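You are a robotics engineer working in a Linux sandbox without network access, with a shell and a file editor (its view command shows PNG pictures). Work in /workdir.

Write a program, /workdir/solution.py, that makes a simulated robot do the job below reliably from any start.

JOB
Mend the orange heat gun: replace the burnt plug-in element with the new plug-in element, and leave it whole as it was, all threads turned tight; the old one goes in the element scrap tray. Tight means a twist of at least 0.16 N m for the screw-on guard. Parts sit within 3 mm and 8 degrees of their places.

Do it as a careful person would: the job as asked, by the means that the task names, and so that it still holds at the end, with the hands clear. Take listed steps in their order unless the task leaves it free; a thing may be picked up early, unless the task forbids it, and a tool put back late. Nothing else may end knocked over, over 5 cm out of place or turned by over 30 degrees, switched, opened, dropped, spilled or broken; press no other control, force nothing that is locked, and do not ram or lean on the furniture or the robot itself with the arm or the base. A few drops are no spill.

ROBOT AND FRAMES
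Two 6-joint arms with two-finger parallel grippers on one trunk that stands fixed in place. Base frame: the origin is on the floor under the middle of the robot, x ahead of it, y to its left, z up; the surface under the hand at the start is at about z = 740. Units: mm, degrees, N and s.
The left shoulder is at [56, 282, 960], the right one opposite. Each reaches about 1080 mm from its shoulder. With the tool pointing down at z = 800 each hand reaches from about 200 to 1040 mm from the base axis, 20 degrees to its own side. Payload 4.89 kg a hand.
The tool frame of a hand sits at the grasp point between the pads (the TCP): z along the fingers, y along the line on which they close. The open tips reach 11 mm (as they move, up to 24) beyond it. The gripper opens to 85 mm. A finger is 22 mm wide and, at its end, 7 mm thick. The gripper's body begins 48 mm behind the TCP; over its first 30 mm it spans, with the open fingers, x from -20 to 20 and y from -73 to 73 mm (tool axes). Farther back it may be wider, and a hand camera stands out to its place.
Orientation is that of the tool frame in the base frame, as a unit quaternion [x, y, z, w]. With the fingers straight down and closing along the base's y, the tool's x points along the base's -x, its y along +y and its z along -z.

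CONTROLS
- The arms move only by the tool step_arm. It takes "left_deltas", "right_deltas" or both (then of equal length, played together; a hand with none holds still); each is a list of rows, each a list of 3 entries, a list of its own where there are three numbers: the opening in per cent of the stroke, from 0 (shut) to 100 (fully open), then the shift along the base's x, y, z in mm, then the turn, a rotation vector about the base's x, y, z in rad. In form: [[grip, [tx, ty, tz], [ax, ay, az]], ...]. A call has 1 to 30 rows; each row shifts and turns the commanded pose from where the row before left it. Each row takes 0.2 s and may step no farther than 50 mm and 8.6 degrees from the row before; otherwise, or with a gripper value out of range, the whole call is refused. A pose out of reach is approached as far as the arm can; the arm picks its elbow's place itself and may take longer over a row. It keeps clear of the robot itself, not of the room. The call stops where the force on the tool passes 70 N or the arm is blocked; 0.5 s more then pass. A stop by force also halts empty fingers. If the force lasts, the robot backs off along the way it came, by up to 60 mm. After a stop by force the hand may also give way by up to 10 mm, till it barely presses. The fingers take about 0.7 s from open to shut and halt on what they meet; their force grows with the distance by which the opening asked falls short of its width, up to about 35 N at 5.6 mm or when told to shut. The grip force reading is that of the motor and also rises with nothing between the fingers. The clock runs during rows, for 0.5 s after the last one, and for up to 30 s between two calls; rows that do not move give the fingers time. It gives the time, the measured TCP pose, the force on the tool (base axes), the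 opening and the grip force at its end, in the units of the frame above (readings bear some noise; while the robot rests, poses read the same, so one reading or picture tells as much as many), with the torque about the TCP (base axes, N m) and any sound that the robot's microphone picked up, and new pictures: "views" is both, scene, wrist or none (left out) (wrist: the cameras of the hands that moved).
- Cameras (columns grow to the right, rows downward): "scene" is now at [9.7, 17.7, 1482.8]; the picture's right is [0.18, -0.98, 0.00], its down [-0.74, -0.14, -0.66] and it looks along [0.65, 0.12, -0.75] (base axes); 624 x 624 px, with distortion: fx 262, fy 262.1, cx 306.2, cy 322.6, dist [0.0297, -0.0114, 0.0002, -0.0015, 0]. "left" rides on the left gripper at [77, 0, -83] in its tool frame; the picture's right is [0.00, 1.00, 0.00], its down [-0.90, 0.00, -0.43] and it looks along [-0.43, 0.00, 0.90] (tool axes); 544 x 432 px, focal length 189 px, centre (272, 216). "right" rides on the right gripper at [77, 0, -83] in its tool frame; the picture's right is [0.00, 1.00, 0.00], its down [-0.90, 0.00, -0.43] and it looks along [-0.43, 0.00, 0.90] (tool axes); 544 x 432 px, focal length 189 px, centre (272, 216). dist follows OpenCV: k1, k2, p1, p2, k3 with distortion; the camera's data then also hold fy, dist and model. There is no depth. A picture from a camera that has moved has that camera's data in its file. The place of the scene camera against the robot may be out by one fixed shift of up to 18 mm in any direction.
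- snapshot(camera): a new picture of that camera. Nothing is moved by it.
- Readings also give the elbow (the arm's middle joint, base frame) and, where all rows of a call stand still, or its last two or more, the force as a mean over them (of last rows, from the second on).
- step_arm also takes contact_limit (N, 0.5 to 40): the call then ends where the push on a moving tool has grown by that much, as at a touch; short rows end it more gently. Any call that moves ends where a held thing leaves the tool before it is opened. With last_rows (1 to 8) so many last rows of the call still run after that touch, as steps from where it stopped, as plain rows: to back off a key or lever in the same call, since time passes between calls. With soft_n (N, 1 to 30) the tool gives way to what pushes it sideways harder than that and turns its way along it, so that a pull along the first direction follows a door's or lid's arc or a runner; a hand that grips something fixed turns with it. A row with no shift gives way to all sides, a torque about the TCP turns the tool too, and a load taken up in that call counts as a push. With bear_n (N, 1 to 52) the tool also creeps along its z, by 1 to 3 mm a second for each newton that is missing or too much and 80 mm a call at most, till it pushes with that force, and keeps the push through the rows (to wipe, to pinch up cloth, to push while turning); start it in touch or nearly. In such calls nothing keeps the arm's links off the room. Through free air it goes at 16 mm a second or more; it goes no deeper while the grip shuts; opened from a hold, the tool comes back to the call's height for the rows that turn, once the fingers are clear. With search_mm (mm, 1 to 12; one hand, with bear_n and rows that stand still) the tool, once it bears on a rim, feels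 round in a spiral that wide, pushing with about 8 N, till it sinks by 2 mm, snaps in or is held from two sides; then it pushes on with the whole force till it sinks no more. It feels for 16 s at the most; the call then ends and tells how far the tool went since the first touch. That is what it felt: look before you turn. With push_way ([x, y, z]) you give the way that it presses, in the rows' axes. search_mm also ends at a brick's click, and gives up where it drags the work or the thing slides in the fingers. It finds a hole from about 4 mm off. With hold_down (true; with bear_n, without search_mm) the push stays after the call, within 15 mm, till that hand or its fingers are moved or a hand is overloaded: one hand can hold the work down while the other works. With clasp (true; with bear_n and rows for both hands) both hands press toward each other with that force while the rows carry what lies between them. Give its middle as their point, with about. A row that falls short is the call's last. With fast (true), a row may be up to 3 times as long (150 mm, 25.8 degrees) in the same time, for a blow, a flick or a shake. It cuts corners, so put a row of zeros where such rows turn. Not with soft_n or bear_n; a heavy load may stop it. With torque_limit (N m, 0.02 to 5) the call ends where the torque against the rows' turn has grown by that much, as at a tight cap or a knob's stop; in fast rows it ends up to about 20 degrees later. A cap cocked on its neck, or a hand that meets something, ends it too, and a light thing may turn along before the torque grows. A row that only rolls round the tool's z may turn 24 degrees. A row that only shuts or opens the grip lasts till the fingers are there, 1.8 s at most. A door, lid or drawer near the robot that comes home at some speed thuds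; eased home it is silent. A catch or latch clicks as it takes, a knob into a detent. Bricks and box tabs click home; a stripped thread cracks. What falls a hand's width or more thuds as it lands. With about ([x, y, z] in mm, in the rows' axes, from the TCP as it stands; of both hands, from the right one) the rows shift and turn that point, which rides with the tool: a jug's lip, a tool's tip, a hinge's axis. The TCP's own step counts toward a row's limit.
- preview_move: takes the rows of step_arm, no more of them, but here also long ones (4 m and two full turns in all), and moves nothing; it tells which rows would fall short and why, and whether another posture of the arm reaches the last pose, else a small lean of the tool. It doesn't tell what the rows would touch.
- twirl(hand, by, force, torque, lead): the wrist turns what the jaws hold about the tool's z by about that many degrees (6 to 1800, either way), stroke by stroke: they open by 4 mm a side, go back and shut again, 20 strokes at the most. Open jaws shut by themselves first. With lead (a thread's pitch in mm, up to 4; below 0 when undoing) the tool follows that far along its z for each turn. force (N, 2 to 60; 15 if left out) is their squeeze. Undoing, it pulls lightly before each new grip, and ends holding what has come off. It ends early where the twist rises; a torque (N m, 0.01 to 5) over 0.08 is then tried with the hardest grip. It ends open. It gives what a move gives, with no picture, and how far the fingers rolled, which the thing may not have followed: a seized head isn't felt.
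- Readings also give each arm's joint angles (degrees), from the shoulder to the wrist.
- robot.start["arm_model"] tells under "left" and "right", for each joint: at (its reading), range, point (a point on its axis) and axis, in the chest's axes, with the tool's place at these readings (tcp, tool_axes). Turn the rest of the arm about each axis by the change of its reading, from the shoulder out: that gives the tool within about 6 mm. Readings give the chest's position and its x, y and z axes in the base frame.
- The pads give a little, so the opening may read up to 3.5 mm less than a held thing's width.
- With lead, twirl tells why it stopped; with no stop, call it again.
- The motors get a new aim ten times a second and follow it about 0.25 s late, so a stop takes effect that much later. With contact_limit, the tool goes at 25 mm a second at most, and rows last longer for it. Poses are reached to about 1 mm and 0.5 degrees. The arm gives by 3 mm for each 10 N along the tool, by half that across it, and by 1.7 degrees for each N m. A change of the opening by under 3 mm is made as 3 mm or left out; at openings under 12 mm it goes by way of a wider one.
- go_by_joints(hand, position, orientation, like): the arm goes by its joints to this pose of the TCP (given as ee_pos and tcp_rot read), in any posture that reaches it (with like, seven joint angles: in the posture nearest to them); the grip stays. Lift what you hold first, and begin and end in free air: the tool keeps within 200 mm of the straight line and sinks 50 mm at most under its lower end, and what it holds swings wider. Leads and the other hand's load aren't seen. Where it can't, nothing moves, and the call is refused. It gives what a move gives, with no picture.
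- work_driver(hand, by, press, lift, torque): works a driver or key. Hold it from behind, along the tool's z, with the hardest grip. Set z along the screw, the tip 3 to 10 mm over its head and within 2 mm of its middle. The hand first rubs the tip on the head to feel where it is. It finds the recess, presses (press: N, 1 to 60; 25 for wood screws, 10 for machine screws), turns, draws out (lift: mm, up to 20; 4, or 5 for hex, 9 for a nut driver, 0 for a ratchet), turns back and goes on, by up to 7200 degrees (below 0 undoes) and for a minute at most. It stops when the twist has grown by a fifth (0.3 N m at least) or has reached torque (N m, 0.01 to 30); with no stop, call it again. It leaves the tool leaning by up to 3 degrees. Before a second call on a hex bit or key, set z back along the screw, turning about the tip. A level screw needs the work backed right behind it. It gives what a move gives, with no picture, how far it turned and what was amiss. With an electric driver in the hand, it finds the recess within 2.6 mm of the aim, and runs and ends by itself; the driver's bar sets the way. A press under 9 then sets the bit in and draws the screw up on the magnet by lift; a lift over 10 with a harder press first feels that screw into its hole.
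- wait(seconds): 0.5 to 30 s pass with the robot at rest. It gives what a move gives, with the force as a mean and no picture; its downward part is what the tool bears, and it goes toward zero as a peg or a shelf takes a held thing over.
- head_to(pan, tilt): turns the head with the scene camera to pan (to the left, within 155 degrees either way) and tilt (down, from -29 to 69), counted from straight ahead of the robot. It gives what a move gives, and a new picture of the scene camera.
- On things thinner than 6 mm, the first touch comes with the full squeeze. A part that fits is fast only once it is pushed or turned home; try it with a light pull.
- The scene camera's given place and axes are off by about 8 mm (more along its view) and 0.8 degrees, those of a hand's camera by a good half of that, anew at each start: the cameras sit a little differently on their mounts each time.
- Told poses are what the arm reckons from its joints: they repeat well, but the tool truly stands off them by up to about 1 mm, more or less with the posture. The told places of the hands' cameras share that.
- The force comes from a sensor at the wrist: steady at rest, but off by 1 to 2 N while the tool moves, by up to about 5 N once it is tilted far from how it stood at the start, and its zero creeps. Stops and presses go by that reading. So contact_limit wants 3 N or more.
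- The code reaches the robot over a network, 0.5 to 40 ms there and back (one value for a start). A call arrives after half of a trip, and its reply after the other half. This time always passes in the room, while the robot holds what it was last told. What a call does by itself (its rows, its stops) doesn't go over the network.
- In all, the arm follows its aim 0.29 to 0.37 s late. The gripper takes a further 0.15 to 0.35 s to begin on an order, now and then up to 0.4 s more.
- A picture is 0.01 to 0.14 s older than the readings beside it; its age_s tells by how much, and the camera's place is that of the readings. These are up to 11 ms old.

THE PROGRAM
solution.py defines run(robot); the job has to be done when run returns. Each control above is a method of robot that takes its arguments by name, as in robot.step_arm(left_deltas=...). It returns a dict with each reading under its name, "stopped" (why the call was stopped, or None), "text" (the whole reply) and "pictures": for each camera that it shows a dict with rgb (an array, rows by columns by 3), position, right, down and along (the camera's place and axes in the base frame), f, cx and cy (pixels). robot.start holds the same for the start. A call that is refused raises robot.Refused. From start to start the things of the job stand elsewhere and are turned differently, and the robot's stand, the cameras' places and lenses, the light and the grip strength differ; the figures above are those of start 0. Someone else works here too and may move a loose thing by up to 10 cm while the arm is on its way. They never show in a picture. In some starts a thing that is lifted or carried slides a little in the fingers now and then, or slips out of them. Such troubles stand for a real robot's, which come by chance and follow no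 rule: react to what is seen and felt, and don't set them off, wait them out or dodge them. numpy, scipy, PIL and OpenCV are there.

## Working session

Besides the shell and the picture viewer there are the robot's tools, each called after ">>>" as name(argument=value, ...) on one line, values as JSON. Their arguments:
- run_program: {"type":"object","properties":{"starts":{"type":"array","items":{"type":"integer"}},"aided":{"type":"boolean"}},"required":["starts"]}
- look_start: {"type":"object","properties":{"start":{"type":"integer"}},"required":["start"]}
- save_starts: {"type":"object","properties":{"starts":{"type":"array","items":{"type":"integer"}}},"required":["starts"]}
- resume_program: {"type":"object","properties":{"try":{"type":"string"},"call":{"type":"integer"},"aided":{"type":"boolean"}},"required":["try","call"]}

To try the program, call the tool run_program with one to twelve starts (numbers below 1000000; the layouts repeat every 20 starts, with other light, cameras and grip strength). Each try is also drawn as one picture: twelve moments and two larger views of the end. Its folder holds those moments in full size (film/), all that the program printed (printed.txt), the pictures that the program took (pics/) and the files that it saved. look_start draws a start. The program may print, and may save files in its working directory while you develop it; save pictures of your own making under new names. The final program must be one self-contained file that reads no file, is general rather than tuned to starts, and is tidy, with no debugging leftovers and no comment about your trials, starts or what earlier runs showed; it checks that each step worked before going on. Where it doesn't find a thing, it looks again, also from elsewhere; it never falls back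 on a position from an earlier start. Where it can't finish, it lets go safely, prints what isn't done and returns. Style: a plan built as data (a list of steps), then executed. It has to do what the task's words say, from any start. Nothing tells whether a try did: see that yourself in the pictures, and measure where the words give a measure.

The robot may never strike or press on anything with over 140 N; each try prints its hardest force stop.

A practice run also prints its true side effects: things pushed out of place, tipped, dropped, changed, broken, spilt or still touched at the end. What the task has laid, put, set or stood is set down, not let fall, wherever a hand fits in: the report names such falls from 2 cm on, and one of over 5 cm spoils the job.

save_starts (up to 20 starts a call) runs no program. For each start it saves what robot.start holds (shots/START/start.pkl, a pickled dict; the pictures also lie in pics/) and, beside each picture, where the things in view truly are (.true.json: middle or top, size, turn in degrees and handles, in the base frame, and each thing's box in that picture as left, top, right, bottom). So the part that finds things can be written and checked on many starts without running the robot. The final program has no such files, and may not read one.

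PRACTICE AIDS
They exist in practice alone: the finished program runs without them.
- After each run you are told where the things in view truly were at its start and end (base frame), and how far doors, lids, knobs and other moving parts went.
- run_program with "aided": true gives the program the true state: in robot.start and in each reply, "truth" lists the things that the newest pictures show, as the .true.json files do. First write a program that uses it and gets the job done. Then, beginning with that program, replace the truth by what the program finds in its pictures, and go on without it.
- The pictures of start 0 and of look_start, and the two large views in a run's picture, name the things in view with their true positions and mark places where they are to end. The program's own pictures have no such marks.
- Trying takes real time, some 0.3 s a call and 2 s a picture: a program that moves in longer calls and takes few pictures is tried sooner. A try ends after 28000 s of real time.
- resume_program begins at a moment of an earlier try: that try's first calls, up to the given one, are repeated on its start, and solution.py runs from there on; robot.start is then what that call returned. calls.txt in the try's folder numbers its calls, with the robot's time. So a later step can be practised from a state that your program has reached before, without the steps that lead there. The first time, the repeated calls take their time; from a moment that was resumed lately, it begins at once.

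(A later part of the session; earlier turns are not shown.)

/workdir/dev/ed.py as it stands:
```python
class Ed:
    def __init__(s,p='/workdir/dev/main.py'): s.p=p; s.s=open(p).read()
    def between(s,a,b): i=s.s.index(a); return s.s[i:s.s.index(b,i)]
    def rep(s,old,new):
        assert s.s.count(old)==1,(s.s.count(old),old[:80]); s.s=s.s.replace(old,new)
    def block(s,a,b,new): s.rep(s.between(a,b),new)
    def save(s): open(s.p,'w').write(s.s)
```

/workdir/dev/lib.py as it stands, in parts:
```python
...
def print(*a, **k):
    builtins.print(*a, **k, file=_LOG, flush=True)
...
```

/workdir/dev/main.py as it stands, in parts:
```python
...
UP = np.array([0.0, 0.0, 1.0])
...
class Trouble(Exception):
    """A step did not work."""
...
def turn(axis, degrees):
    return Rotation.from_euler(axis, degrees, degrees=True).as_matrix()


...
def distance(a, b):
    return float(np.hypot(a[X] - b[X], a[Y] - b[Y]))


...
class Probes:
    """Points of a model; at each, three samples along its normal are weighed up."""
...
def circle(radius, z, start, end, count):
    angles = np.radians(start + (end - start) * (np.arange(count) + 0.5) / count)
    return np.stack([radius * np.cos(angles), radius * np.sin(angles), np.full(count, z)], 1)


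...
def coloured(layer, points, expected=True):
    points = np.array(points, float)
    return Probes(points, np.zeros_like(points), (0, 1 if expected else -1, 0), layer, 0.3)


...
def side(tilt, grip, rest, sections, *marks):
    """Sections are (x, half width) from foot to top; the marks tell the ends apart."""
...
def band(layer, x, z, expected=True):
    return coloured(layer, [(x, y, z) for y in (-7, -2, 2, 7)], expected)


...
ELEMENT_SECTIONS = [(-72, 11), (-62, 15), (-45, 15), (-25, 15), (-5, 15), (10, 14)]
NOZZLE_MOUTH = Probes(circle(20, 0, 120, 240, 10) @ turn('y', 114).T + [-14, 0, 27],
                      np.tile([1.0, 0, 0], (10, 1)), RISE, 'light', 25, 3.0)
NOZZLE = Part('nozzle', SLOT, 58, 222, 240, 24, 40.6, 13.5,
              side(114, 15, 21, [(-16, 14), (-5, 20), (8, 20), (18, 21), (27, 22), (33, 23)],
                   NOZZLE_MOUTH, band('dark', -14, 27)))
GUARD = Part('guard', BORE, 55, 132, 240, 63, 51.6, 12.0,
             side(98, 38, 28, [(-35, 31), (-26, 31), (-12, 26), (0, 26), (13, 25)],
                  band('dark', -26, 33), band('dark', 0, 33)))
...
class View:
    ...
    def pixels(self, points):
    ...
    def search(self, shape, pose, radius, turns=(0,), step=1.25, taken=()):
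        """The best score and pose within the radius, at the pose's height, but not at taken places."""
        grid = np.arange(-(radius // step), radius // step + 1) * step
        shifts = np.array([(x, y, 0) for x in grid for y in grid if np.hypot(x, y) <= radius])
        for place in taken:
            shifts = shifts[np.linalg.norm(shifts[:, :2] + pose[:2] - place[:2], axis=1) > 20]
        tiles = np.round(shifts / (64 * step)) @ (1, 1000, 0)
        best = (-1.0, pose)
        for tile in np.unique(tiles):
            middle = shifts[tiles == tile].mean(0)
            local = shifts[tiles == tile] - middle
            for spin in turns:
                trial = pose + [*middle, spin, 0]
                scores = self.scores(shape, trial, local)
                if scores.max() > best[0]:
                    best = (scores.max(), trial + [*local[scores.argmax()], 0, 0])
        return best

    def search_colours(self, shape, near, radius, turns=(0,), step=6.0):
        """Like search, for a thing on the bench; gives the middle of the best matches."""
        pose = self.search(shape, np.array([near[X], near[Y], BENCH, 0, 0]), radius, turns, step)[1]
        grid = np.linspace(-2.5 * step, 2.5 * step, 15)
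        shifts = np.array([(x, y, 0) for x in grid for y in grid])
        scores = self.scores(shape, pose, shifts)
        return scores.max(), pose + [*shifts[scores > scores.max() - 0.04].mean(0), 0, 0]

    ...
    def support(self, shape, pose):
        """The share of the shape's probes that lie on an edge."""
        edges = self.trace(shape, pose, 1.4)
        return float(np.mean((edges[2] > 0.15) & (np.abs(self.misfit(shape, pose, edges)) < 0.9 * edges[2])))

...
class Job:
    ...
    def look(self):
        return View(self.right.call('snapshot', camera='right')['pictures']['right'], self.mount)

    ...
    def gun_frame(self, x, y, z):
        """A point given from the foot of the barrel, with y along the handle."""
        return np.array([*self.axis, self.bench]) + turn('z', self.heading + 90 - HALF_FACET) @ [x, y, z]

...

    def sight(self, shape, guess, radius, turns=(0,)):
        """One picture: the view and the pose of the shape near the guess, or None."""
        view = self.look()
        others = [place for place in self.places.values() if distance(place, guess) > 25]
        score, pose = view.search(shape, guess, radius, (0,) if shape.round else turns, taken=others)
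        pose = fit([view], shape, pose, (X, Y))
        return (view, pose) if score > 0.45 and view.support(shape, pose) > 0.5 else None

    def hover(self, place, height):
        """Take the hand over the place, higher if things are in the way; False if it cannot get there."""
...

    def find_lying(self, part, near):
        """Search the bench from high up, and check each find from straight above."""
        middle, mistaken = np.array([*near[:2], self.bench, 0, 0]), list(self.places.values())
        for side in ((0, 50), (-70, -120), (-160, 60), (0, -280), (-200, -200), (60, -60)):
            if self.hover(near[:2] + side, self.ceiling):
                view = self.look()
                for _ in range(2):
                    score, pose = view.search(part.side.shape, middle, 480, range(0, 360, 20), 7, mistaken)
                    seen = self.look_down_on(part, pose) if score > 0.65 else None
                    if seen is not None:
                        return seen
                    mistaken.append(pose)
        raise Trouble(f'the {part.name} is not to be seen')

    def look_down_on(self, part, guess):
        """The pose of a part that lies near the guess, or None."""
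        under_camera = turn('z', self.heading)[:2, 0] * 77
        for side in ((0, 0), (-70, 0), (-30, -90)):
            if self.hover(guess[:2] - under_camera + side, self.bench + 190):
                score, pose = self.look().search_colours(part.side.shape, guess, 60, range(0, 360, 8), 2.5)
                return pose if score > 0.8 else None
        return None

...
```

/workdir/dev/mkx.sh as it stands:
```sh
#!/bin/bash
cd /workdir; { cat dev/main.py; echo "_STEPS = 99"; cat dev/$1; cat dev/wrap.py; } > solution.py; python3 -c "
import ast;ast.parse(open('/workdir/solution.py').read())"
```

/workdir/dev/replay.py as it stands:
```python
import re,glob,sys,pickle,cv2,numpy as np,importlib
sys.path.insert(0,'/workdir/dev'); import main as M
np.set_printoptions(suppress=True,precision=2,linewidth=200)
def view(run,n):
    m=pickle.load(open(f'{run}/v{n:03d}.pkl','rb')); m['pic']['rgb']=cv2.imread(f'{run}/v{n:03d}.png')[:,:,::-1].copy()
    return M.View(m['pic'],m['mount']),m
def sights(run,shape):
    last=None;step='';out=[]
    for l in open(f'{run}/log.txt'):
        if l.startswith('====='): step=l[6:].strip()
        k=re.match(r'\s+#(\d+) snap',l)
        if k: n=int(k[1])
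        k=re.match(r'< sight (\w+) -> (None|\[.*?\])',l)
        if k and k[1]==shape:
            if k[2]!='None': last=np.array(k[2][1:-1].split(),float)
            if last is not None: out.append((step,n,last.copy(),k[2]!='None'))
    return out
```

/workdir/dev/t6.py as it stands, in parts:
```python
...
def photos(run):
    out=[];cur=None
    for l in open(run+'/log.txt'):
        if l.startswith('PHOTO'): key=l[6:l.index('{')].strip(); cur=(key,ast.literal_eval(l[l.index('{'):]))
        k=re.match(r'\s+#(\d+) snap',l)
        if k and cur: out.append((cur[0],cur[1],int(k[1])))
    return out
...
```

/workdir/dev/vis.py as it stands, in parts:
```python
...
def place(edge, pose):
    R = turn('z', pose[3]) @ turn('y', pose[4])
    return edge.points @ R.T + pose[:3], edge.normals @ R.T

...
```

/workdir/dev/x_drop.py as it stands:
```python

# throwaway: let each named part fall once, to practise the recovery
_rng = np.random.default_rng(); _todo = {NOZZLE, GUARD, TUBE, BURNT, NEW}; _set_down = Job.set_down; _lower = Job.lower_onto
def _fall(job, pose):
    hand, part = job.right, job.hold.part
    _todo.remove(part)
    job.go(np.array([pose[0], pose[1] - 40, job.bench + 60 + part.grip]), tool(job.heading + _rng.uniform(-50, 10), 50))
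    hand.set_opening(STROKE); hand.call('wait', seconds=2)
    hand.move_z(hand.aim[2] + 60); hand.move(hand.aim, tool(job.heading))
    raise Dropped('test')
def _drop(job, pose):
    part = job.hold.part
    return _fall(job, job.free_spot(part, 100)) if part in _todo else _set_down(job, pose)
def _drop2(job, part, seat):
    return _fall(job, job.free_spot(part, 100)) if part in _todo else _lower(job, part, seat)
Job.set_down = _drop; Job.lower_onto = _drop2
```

```bash
cd /workdir/dev && cat > p4.py <<'E'
from ed import Ed
e=Ed()
e.rep('''        """The best score and pose within the radius, at the pose's height, but not at taken places."""''',
'''        """The best score and pose within the radius, at the pose's height, but not in line with taken points."""''')
e.rep('''        for place in taken:
            shifts = shifts[np.linalg.norm(shifts[:, :2] + pose[:2] - place[:2], axis=1) > 20]
''','''        for point in taken:
            ray = point[:3] - self.origin
            in_line = self.origin + ray * (pose[Z] - self.origin[Z]) / ray[Z]
            shifts = shifts[np.linalg.norm(shifts + pose[:3] - in_line, axis=1) > 18 + 2 * step]
''')
e.rep('''        others = [place for place in self.places.values() if distance(place, guess) > 25]
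        score, pose = view.search(shape, guess, radius, (0,) if shape.round else turns, taken=others)
''','''        score, pose = view.search(shape, guess, radius, (0,) if shape.round else turns, taken=self.others(guess))
''')
e.rep('''    def sight(self, shape, guess, radius, turns=(0,)):''','''    def others(self, but):
        """Points on the loose parts, but for the one at that place."""
        return [place[:3] - down * UP for place in self.places.values() if distance(place, but) > 1
                for down in (0, 25, 50)]

    def sight(self, shape, guess, radius, turns=(0,)):''')
e.block("    def find_lying(self, part, near):","    def look_down_on(",'''    def find_lying(self, part, near):
        """Search the bench from high up, and check each find from straight above."""
        middle = self.gun_frame(-130, -150, 0)
        mistaken = self.others(near)
        for station in (near[:2] + (0, 70), *(middle[:2] + [(-40, 50), (-60, 250), (0, -180), (170, 0)])):
            if self.hover(station, self.ceiling):
                view = self.look()
                for _ in range(3):
                    score, pose = view.search(part.side.shape, np.array([*middle, 0, 0]), 430,
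                                              range(0, 360, 20), 7, mistaken)
                    if score < 0.52:
                        break
                    seen = self.look_down_on(part, pose)
                    if seen is not None:
                        return seen
                    mistaken.append(pose)
        raise Trouble(f'the {part.name} is not to be seen')

''')
e.rep('''NOZZLE_MOUTH = Probes(circle(20, 0, 120, 240, 10) @ turn('y', 114).T + [-14, 0, 27],''','''NOZZLE_MOUTH = Probes(circle(20, 0, 120, 240, 10) @ turn('y', 114).T + [-10, 0, 27],''')
e.rep('''side(114, 15, 21, [(-16, 14), (-5, 20), (8, 20), (18, 21), (27, 22), (33, 23)],
                   NOZZLE_MOUTH, band('dark', -14, 27)))''','''side(114, 11, 22, [(-12, 14), (-1, 20), (12, 20), (22, 21), (31, 22), (37, 23)],
                   NOZZLE_MOUTH, band('dark', -10, 27)))''')
e.save()
E
python3 p4.py && python3 -c "import main" && grep -n "shifts = \|tiles" main.py && cat > t14.py <<'E'
from replay import *
# guard polarity and tube false match
for run,ns,c in (('033_start10',None,None),):
    L=open(f'/workdir/runs/{run}/log.txt').read().split('\n')
    for i,l in enumerate(L):
        k=re.match(r'< search_colours side_(\w+) -> \(\S+ \[(.*)\]',l)
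        if k:
            n=int(re.match(r'\s+#(\d+)',L[i-1])[1]); v,m=view('/workdir/runs/'+run,n); p=np.array(k[2].split(),float)
            part={'noz':M.NOZZLE,'gua':M.GUARD,'out':M.TUBE,'bur':M.BURNT,'new':M.NEW}[k[1]]
            s,q=v.search(part.side.shape,p,15,range(-24,25,8),2.5); s2,_=v.search(part.side.shape,p+[*(M.turn('z',p[3])@[part.height-2*part.side.grip,0,0]),180,0],20,range(-24,25,8),2.5)
            s3,_=v.search(part.side.shape,p+[0,0,0,90,0],40,[a+b for a in range(-48,49,8) for b in (0,180)],2.5)
            print(k[1],n,'%.2f flip %.2f across %.2f'%(s,s2,s3))
E
python3 t14.py
```

```text
287:        shifts = np.array([(x, y, 0) for x in grid for y in grid if np.hypot(x, y) <= radius])
291:            shifts = shifts[np.linalg.norm(shifts + pose[:3] - in_line, axis=1) > 18 + 2 * step]
292:        tiles = np.round(shifts / (64 * step)) @ (1, 1000, 0)
294:        for tile in np.unique(tiles):
295:            middle = shifts[tiles == tile].mean(0)
296:            local = shifts[tiles == tile] - middle
308:        shifts = np.array([(x, y, 0) for x in grid for y in grid])
noz 128 1.00 flip 0.75 across 0.60
noz 153 0.99 flip 0.67 across 0.69
gua 275 0.95 flip 0.93 across 0.90
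gua 300 0.95 flip 0.90 across 0.89
out 413 1.00 flip 0.50 across 0.58
out 436 1.00 flip 0.50 across 0.58
bur 558 1.00 flip 0.83 across 0.50
bur 581 1.00 flip 0.83 across 0.50
new 707 0.95 flip 0.87 across 0.37
new 730 0.96 flip 0.79 across 0.33
```

```bash
cd /workdir/dev && cat > t15.py <<'E'
from replay import *
t=[]
items=[('033_start10',275,(533,-43),61),('033_start10',300,(454,-72),-88)]
L=open('/workdir/runs/033_start4/log.txt').read().split('\n')
for i,l in enumerate(L):
    k=re.match(r'< look_down_on guard -> \[(.*?)\] T\[guard \[(\d+), (-?\d+).*yaw (\S+)',l)
    if k: items.append(('033_start4',int(re.match(r'\s+#(\d+)',L[i-2])[1]),(int(k[2]),int(k[3])),float(k[1].split()[3])))
print(items)
for r,n,c,h in items:
    v,m=view('/workdir/runs/'+r,n)
    g=np.arange(-50,50,0.25); P=np.stack(np.meshgrid(g,g[::-1]),-1)@M.turn('z',h)[:2,:2].T; P=np.dstack([P+c,np.full(P.shape[:2],769)])
    im=cv2.remap(v.picture['rgb'][:,:,::-1].copy(),v.pixels(P).astype(np.float32),None,cv2.INTER_CUBIC)
    t.append(np.clip(im*2.0,0,255).astype(np.uint8))
cv2.imwrite('/workdir/pics/m.png',np.hstack(t))
E
python3 t15.py
```

```text
[('033_start10', 275, (533, -43), 61), ('033_start10', 300, (454, -72), -88)]
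```

View /workdir/pics/m.png

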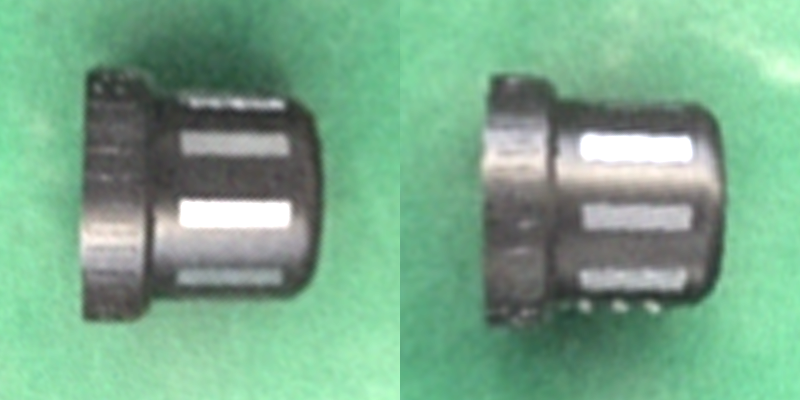

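```bash
cd /workdir/dev && cat > p5.py <<'E'
from ed import Ed
e=Ed()
e.rep('''                  band('dark', -26, 33), band('dark', 0, 33)))''','''                  coloured('dark', [(x, y, 31) for x in (-36, -33, -30, -27) for y in (-28, -26, 26, 28)]),
                  coloured('backdrop', [(x, y, 26) for x in range(-16, 20, 5) for y in (-28, 28)])))''')
e.save()
E
python3 p5.py && python3 t14.py | grep gua; cat > t16.py <<'E'
from replay import *
from t6 import photos
for r in sorted(glob.glob('/workdir/runs/028_*')):
  for k,o,n in photos(r):
    if k=='guard':
        v,m=view(r,n); print(r[-7:],n,o['tilt'],'%.2f'%v.search_colours(M.GUARD.side.shape,o['centre'],40,range(0,360,8),2.5)[0])
for r,n,c in (('028_start7',146,(866,-224)),('028_start7',162,(866,-224)),('033_start10',270,(533,-43))):
    try: v,m=view('/workdir/runs/'+r,n)
    except Exception as e: print(e); continue
    print(r,n,v.search(M.GUARD.side.shape,np.array([*c,740,0,0.]),40,range(0,360,20),7))
E
python3 t16.py; grep -B8 "search_colours side_gua" ../runs/033_start10/log.txt | grep snap
```

```text
gua 275 1.00 flip 0.88 across 0.83
gua 300 1.00 flip 0.84 across 0.81
start10 189 0 0.90
start10 193 0 0.90
start10 197 0 0.81
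_start4 181 0 0.90
_start4 185 0 0.93
_start4 189 0 0.84
028_start7 146 (np.float32(0.89131975), array([ 845., -231.,  740.,  200.,    0.]))
028_start7 162 (np.float32(0.9023111), array([ 838., -231.,  740.,  200.,    0.]))
033_start10 270 (np.float32(0.8992625), array([540., -29., 740.,  60.,   0.]))
  #270 snapshot
  #275 snapshot
  #300 snapshot
```

```bash
cd /workdir/dev && cat > p6.py <<'E'
from ed import Ed
e=Ed()
e.rep('''    def others(self, but):
        """Points on the loose parts, but for the one at that place."""
        return [place[:3] - down * UP for place in self.places.values() if distance(place, but) > 1
                for down in (0, 25, 50)]

    def sight(self, shape, guess, radius, turns=(0,)):''','''    def taken(self):
        """Points on the loose parts whose places are known."""
        return [place[:3] - down * UP for place in self.places.values() for down in (0, 25, 50)]

    def sight(self, shape, guess, radius, turns=(0,), taken=()):''')
e.rep("turns, taken=self.others(guess))","turns, taken=taken)")
e.rep('''            seen = self.hover(guess[:2] + side, guess[Z] + 130) and self.sight(shape, guess, radius, range(-88, 89, 4))
            if seen and seen[0].support(shape, seen[1]) > 0.72:
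                return seen[1]
''','''            if self.hover(guess[:2] + side, guess[Z] + 130):
                seen = self.sight(shape, guess, radius, range(-88, 89, 4), self.taken())
                if seen and seen[0].support(shape, seen[1]) > 0.72:
                    return seen[1]
''')
e.rep('''        middle = self.gun_frame(-130, -150, 0)
        mistaken = self.others(near)
''','''        middle, mistaken = self.gun_frame(-130, -150, 0), self.taken()
''')
e.save()
E
python3 p6.py && python3 -c "import main" && ./mkx.sh x_drop.py
```

```text
(no output)
```

>>> run_program(starts=[0,4,16,5], aided=true)

```text
start 0: the program ran to its end; ended at 1142 s after 829 calls; force stops 0; side effects: none; picture: runs/034_start0/film.png
truly, at the start (base frame, mm): flanged outlet tube middle [600.0, 120.0, 931.0], turned -90.0 degrees; new plug-in element middle [680.0, -50.0, 788.0], turned -90.0 degrees; screw-on guard middle [600.0, 120.0, 899.0], turned -90.0 degrees; wide nozzle middle [600.0, 120.0, 991.0], turned -90.0 degrees; element scrap tray top [518.0, -163.0, 744.0], turned -95.0 degrees; element scrap tray middle [518.0, -163.0, 757.0], turned -95.0 degrees
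truly, at the end (base frame, mm): flanged outlet tube middle [601.0, 120.0, 931.0], turned -95.0 degrees; new plug-in element middle [601.0, 120.0, 917.0], turned -8.0 degrees; screw-on guard middle [601.0, 120.0, 899.0], turned -23.0 degrees; wide nozzle middle [601.0, 120.0, 991.0], turned -92.0 degrees; burnt plug-in element middle [517.0, -162.0, 789.0], turned 73.0 degrees; element scrap tray top [518.0, -163.0, 744.0], turned -95.0 degrees; stripped gun body middle [601.0, 185.0, 815.0], turned -90.0 degrees; hot end leaflet middle [788.0, 509.0, 873.0], turned -83.0 degrees; element scrap tray middle [518.0, -163.0, 757.0], turned -95.0 degrees; guide pillar middle [605.0, 645.0, 777.0], turned -90.0 degrees
The heat gun is mended.

start 4: the program ran to its end; ended at 366 s after 247 calls; force stops 0; side effects: none; picture: runs/034_start4/film.png
truly, at the start (base frame, mm): flanged outlet tube middle [600.0, 70.0, 931.0], turned -90.0 degrees; new plug-in element middle [680.0, -100.0, 788.0], turned -90.0 degrees; screw-on guard middle [600.0, 70.0, 899.0], turned -90.0 degrees; wide nozzle middle [600.0, 70.0, 991.0], turned -90.0 degrees; element scrap tray top [566.0, -277.0, 744.0], turned -120.0 degrees; element scrap tray middle [566.0, -277.0, 757.0], turned -120.0 degrees
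truly, at the end (base frame, mm): flanged outlet tube middle [599.0, 70.0, 931.0], turned -90.0 degrees; mica sleeve middle [599.0, 70.0, 902.0], turned -90.0 degrees; new plug-in element middle [680.0, -100.0, 788.0], turned -90.0 degrees; screw-on guard middle [519.0, 63.0, 769.0], turned -32.0 degrees; wide nozzle middle [384.0, -24.0, 769.0], turned -91.0 degrees; element scrap tray top [566.0, -277.0, 744.0], turned -120.0 degrees; stripped gun body middle [600.0, 135.0, 815.0], turned -90.0 degrees; hot end leaflet middle [808.0, 470.0, 873.0], turned -108.0 degrees; guide pillar middle [605.0, 595.0, 777.0], turned -90.0 degrees; element scrap tray middle [566.0, -277.0, 757.0], turned -120.0 degrees
Could not unscrew the guard: the guard is not to be seen.
Not done: unscrew the guard; lift the tube and its sleeve off; pull the burnt element out and scrap it; plug the new element in; put the tube and its sleeve back; screw the guard on tight; push the nozzle on; let go of the gun; check the gun; take the hands away.

start 16: the program ran to its end; ended at 269 s after 221 calls; force stops 0; side effects: none; picture: runs/034_start16/film.png
truly, at the start (base frame, mm): flanged outlet tube middle [700.0, 170.0, 931.0], turned -90.0 degrees; new plug-in element middle [780.0, 0.0, 788.0], turned -90.0 degrees; screw-on guard middle [700.0, 170.0, 899.0], turned -90.0 degrees; wide nozzle middle [700.0, 170.0, 991.0], turned -90.0 degrees; element scrap tray top [614.0, -12.0, 744.0], turned 90.0 degrees
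truly, at the end (base frame, mm): flanged outlet tube middle [700.0, 170.0, 931.0], turned -90.0 degrees; new plug-in element middle [780.0, 0.0, 788.0], turned -90.0 degrees; screw-on guard middle [700.0, 170.0, 899.0], turned -90.0 degrees; wide nozzle middle [452.0, -15.0, 769.0], turned 105.0 degrees; element scrap tray top [614.0, -12.0, 744.0], turned 90.0 degrees; stripped gun body middle [700.0, 235.0, 815.0], turned -90.0 degrees; hot end leaflet middle [939.0, 375.0, 873.0], turned -95.0 degrees; element scrap tray middle [614.0, -12.0, 757.0], turned 90.0 degrees; guide pillar middle [705.0, 695.0, 777.0], turned -90.0 degrees
Could not pull the nozzle off: the right hand cannot reach [ 455.  424. 1063.].
Not done: pull the nozzle off; unscrew the guard; lift the tube and its sleeve off; pull the burnt element out and scrap it; plug the new element in; put the tube and its sleeve back; screw the guard on tight; push the nozzle on; let go of the gun; check the gun; take the hands away.

start 5: the program ran to its end; ended at 517 s after 361 calls; force stops 0; side effects: rg burnt was dropped, not set down; picture: runs/034_start5/film.png
truly, at the start (base frame, mm): flanged outlet tube middle [600.0, 220.0, 931.0], turned -90.0 degrees; new plug-in element middle [680.0, 50.0, 788.0], turned -90.0 degrees; screw-on guard middle [600.0, 220.0, 899.0], turned -90.0 degrees; wide nozzle middle [600.0, 220.0, 991.0], turned -90.0 degrees; element scrap tray top [504.0, 18.0, 744.0], turned -84.0 degrees; element scrap tray middle [504.0, 18.0, 757.0], turned -84.0 degrees
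truly, at the end (base frame, mm): flanged outlet tube middle [441.0, -155.0, 789.0], turned 79.0 degrees; mica sleeve middle [440.0, -154.0, 760.0], turned 79.0 degrees; new plug-in element middle [680.0, 50.0, 788.0], turned -90.0 degrees; screw-on guard middle [355.0, -36.0, 767.0], turned -41.0 degrees; wide nozzle middle [350.0, 105.0, 769.0], turned -91.0 degrees; burnt plug-in element middle [335.0, -310.0, 755.0], turned 171.0 degrees; element scrap tray top [504.0, 18.0, 744.0], turned -84.0 degrees; stripped gun body middle [600.0, 285.0, 815.0], turned -90.0 degrees; hot end leaflet middle [792.0, 550.0, 873.0], turned -93.0 degrees; element scrap tray middle [504.0, 18.0, 757.0], turned -84.0 degrees; guide pillar middle [605.0, 745.0, 777.0], turned -90.0 degrees; heater core middle [325.0, -610.0, 785.0], turned -90.0 degrees
Could not pull the burnt element out and scrap it: the right hand cannot reach [ 334. -271.  883.].
While letting go: the right hand cannot reach [ 335. -268. 1061.]
Not done: pull the burnt element out and scrap it; plug the new element in; put the tube and its sleeve back; screw the guard on tight; push the nozzle on; let go of the gun; check the gun; take the hands away.
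```

```bash
cd /workdir; F='=====|look_down_on|take_lying|stand_up|retrieve|find_lying|heard|out of reach|preview|search_colours side|seek.*->|grasp.*->|sight.*\['; for s in 4 16 5; do echo == $s; grep -E "$F" runs/034_start$s/log.txt | sed 's/ z=\[.*w=/ w=/; s/right hand out of reach, approached as far as the arm can//; s/right hand would fall short//' | cut -c1-215 | tail -22; done
```

```text
== 4
  #203 preview : row 1 (row 1: the arm would meet the other arm; short by 434.0 mm and 0.0 degrees; no clear posture reaches the last pose from here)
  #204 preview : row 1 (row 1: joint 3 at its end (1 is at the shoulder); short by 48.0 mm and 0.0 degrees; no clear posture reaches the last pose from here; it does with the tool turned by [4.0, -30.0, 0.0] degrees
< look_down_on guard -> None T[guard [519, 63, 769] top 807 yaw -32 tilt 97]
  #205 preview : row 1 (row 1: the arm would meet the other arm; short by 182.0 mm and 0.0 degrees; another posture of the arm reaches the last pose)
< search_colours side_gua -> (0.55 [ 204.56 -164.66 740. 0. 0. ])
< look_down_on guard -> None T[guard [519, 63, 769] top 807 yaw -32 tilt 97]
< search_colours side_gua -> (0.71 [489.02 86.25 740. 144. 0. ])
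< look_down_on guard -> None T[guard [519, 63, 769] top 807 yaw -32 tilt 97]
  #223 preview : row 1 (row 1: the arm would meet the other arm; short by 160.0 mm and 0.0 degrees; no clear posture reaches the last pose from here)
  #224 preview : row 1 (row 1: the arm would meet the other arm; short by 132.0 mm and 0.0 degrees; no clear posture reaches the last pose from here)
  #225 preview : row 1 (row 1: the arm would meet the other arm; short by 66.0 mm and 0.0 degrees; no clear posture reaches the last pose from here)
< look_down_on guard -> None T[guard [519, 63, 769] top 807 yaw -32 tilt 97]
  #230 preview : row 1 (row 1: joint 3 at its end (1 is at the shoulder); short by 116.0 mm and 0.0 degrees; no clear posture reaches the last pose from here)
  #231 preview : row 1 (row 1: joint 3 at its end (1 is at the shoulder); short by 96.0 mm and 0.0 degrees; no clear posture reaches the last pose from here)
  #232 preview : row 1 (row 1: joint 3 at its end (1 is at the shoulder); short by 13.0 mm and 0.0 degrees; no clear posture reaches the last pose from here; it does with the tool turned by [4.0, -30.0, 0.0] degrees
< look_down_on guard -> None T[guard [519, 63, 769] top 807 yaw -32 tilt 97]
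  #233 preview : row 1 (row 1: the arm would meet the other arm; short by 113.0 mm and 0.0 degrees; no clear posture reaches the last pose from here; it does with the tool turned by [12.0, -9.0, 0.0] degrees about t
  #234 preview : row 1 (row 1: the arm would meet the other arm; short by 157.0 mm and 0.0 degrees; no clear posture reaches the last pose from here; it does with the tool turned by [4.0, -30.0, 0.0] degrees about t
  #235 preview : row 1 (row 1: the arm would meet the other arm; short by 69.0 mm and 0.0 degrees; no clear posture reaches the last pose from here; it does with the tool turned by [24.0, -18.0, 0.0] degrees about t
< look_down_on guard -> None T[guard [519, 63, 769] top 807 yaw -32 tilt 97]
< search_colours side_gua -> (0.55 [470.52 99.57 740. 160. 0. ])
< look_down_on guard -> None T[guard [519, 63, 769] top 807 yaw -32 tilt 97]
== 16
< search_colours side_noz -> (0.60 [248.02 107.3 740. 264. 0. ])
< look_down_on nozzle -> None T[nozzle [452, -15, 769] top 798 yaw 105 tilt 180]
  #178 preview : row 1 (row 1: joint 3 at its end (1 is at the shoulder); short by 212.0 mm and 0.0 degrees; no clear posture reaches the last pose from here)
  #179 preview : row 1 (row 1: joint 3 at its end (1 is at the shoulder); short by 166.0 mm and 0.0 degrees; no clear posture reaches the last pose from here)
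  #180 preview : row 1 (row 1: joint 3 at its end (1 is at the shoulder); short by 113.0 mm and 0.0 degrees; no clear posture reaches the last pose from here)
< look_down_on nozzle -> None T[nozzle [452, -15, 769] top 798 yaw 105 tilt 180]
< search_colours side_noz -> (0.55 [784.57 0.23 740. 120. 0. ])
< look_down_on nozzle -> None T[nozzle [452, -15, 769] top 798 yaw 105 tilt 180]
< search_colours side_noz -> (0.79 [441.27 -4.2 740. 312. 0. ])
< look_down_on nozzle -> None T[nozzle [452, -15, 769] top 798 yaw 105 tilt 180]
< search_colours side_noz -> (0.80 [439.99 -5.34 740. 336. 0. ])
< look_down_on nozzle -> None T[nozzle [452, -15, 769] top 798 yaw 105 tilt 180]
  #207 preview : row 1 (row 1: the arm would meet the other arm; short by 116.0 mm and 0.0 degrees; no clear posture reaches the last pose from here)
  #208 preview : row 1 (row 1: the arm would meet the other arm; short by 114.0 mm and 0.0 degrees; no clear posture reaches the last pose from here; it does with the tool turned by [30.0, 4.0, 0.0] degrees about th
  #209 preview : row 1 (row 1: the arm would meet the other arm; short by 117.0 mm and 0.0 degrees; no clear posture reaches the last pose from here; it does with the tool turned by [30.0, 4.0, 0.0] degrees about th
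  #210 preview : row 1 (row 1: the arm would meet the other arm; short by 118.0 mm and 0.0 degrees; no clear posture reaches the last pose from here; it does with the tool turned by [18.0, 23.0, 4.0] degrees about t
  #211 preview : row 1 (row 1: the arm would meet the other arm; short by 115.0 mm and 0.0 degrees; no clear posture reaches the last pose from here; it does with the tool turned by [18.0, 23.0, 4.0] degrees about t
  #212 preview : row 1 (row 1: the arm would meet the other arm; short by 107.0 mm and 0.0 degrees; no clear posture reaches the last pose from here; it does with the tool turned by [18.0, 23.0, 4.0] degrees about t
  #213 preview : row 1 (row 1: the arm would meet the other arm; short by 100.0 mm and 0.0 degrees; no clear posture reaches the last pose from here; it does with the tool turned by [18.0, 23.0, 4.0] degrees about t
  #214 preview : row 1 (row 1: the arm would meet the other arm; short by 94.0 mm and 0.0 degrees; no clear posture reaches the last pose from here; it does with the tool turned by [18.0, 23.0, 4.0] degrees about th
  #215 [261] r step_ p=[438.9 309.7 1062.3] h=-82.7 w=85.1 e=[-16.1 -114.1 -0.4][-0.1 0.0 0.1] ## : row 8 (row 8: the arm would meet the other arm; short by 15.0 mm and 0.0 degrees)
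  #216 [262] r step_ p=[439.2 309.2 1062.7] h=-82.7 w=85.1 e=[-15.8 -114.6 -0.0][0.1 -0.0 0.0] ## : row 1 (row 1: the arm would meet the other arm; short by 29.0 mm and 0.0 degrees)
== 5
  #334 [499] r step_ p=[333.6 -270.8 904.0] h=-113.4 w=28.8 e=[-0.7 -0.1 20.9][-0.1 0.1 0.0] ## : row 5 (row 5: the arm would meet the robot's body; short by 21.0 mm and 0.0 degrees)
  #335 preview : row 1 (row 1: the arm would meet the robot's body; short by 55.0 mm and 0.0 degrees; another posture of the arm reaches the last pose)
  #336 preview : row 1 (row 1: the arm would meet the robot's body; short by 106.0 mm and 0.0 degrees; another posture of the arm reaches the last pose)
  #337 preview : row 1 (row 1: the arm would meet the robot's body; short by 123.0 mm and 0.0 degrees; another posture of the arm reaches the last pose)
  #338 preview : row 1 (row 1: the arm would meet the robot's body; short by 134.0 mm and 0.0 degrees; no clear posture reaches the last pose from here; it does with the tool turned by [-14.0, 6.0, 0.0] degrees abou
  #339 preview : row 1 (row 1: the arm would meet the robot's body; short by 145.0 mm and 0.0 degrees; no clear posture reaches the last pose from here; it does with the tool turned by [-14.0, 6.0, 0.0] degrees abou
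  #340 preview : row 1 (row 1: the arm would meet the robot's body; short by 155.0 mm and 0.0 degrees; no clear posture reaches the last pose from here; it does with the tool turned by [-14.0, 6.0, 0.0] degrees abou
  #341 preview : row 1 (row 1: the arm would meet the robot's body; short by 166.0 mm and 0.0 degrees; no clear posture reaches the last pose from here; it does with the tool turned by [-14.0, 6.0, 0.0] degrees abou
  #342 preview : row 1 (row 1: the arm would meet the robot's body; short by 178.0 mm and 0.0 degrees; no clear posture reaches the last pose from here; it does with the tool turned by [-14.0, 6.0, 0.0] degrees abou
  #343 [501] r step_ p=[333.7 -271.2 1004.5] h=-113.4 w=28.8 e=[0.1 -0.4 -56.6][0.0 0.0 0.0] ## : row 4 (row 4: the arm would meet the robot's body; short by 25.0 mm and 0.0 degrees)
  #345 preview : row 1 (row 1: the arm would meet the robot's body; short by 460.0 mm and 50.0 degrees; another posture of the arm reaches the last pose)
  #346 preview : row 1 (row 1: the arm would meet the robot's body; short by 449.0 mm and 50.0 degrees; another posture of the arm reaches the last pose)
  #347 preview : row 1 (row 1: the arm would meet the robot's body; short by 438.0 mm and 49.0 degrees; another posture of the arm reaches the last pose)
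  #348 preview : row 1 (row 1: the arm would meet the robot's body; short by 428.0 mm and 49.0 degrees; another posture of the arm reaches the last pose)
  #349 preview : row 1 (row 1: the arm would meet the robot's body; short by 418.0 mm and 49.0 degrees; another posture of the arm reaches the last pose)
  #350 preview : row 1 (row 1: the arm would meet the robot's body; short by 410.0 mm and 49.0 degrees; another posture of the arm reaches the last pose)
  #351 preview : row 1 (row 1: the arm would meet the robot's body; short by 402.0 mm and 49.0 degrees; another posture of the arm reaches the last pose)
  #352 preview : row 1 (row 1: the arm would meet the robot's body; short by 396.0 mm and 50.0 degrees; another posture of the arm reaches the last pose)
  #353 [503] r step_ p=[333.9 -268.8 1061.5] h=-113.4 w=28.8 e=[-121.4 -443.1 0.4][50.2 -7.2 -28.7] ## : row 1 (row 1: the arm would meet the robot's body; short by 32.0 mm and 4.0 degrees)
  #354 [504] r step_ p=[335.0 -267.5 1061.6] h=-112.6 w=28.8 e=[-120.3 -441.8 0.5][49.8 -7.2 -28.2] ## : row 1 (row 1: the arm would meet the robot's body; short by 31.0 mm and 4.0 degrees)
  #355 [505] r step_* p=[334.4 -267.5 1043.1] h=-112.6 w=28.8 e=[-0.6 0.0 286.0][-0.0 0.0 0.0] ## : row 1 (row 1: the arm would meet the robot's body; short by 15.0 mm and 0.0 degrees)
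  #356 [507] r step_ p=[334.6 -267.4 1043.0] h=-112.6 w=84.8 e=[-0.4 0.1 285.9][-0.0 0.0 0.0] ## heard: thud
```

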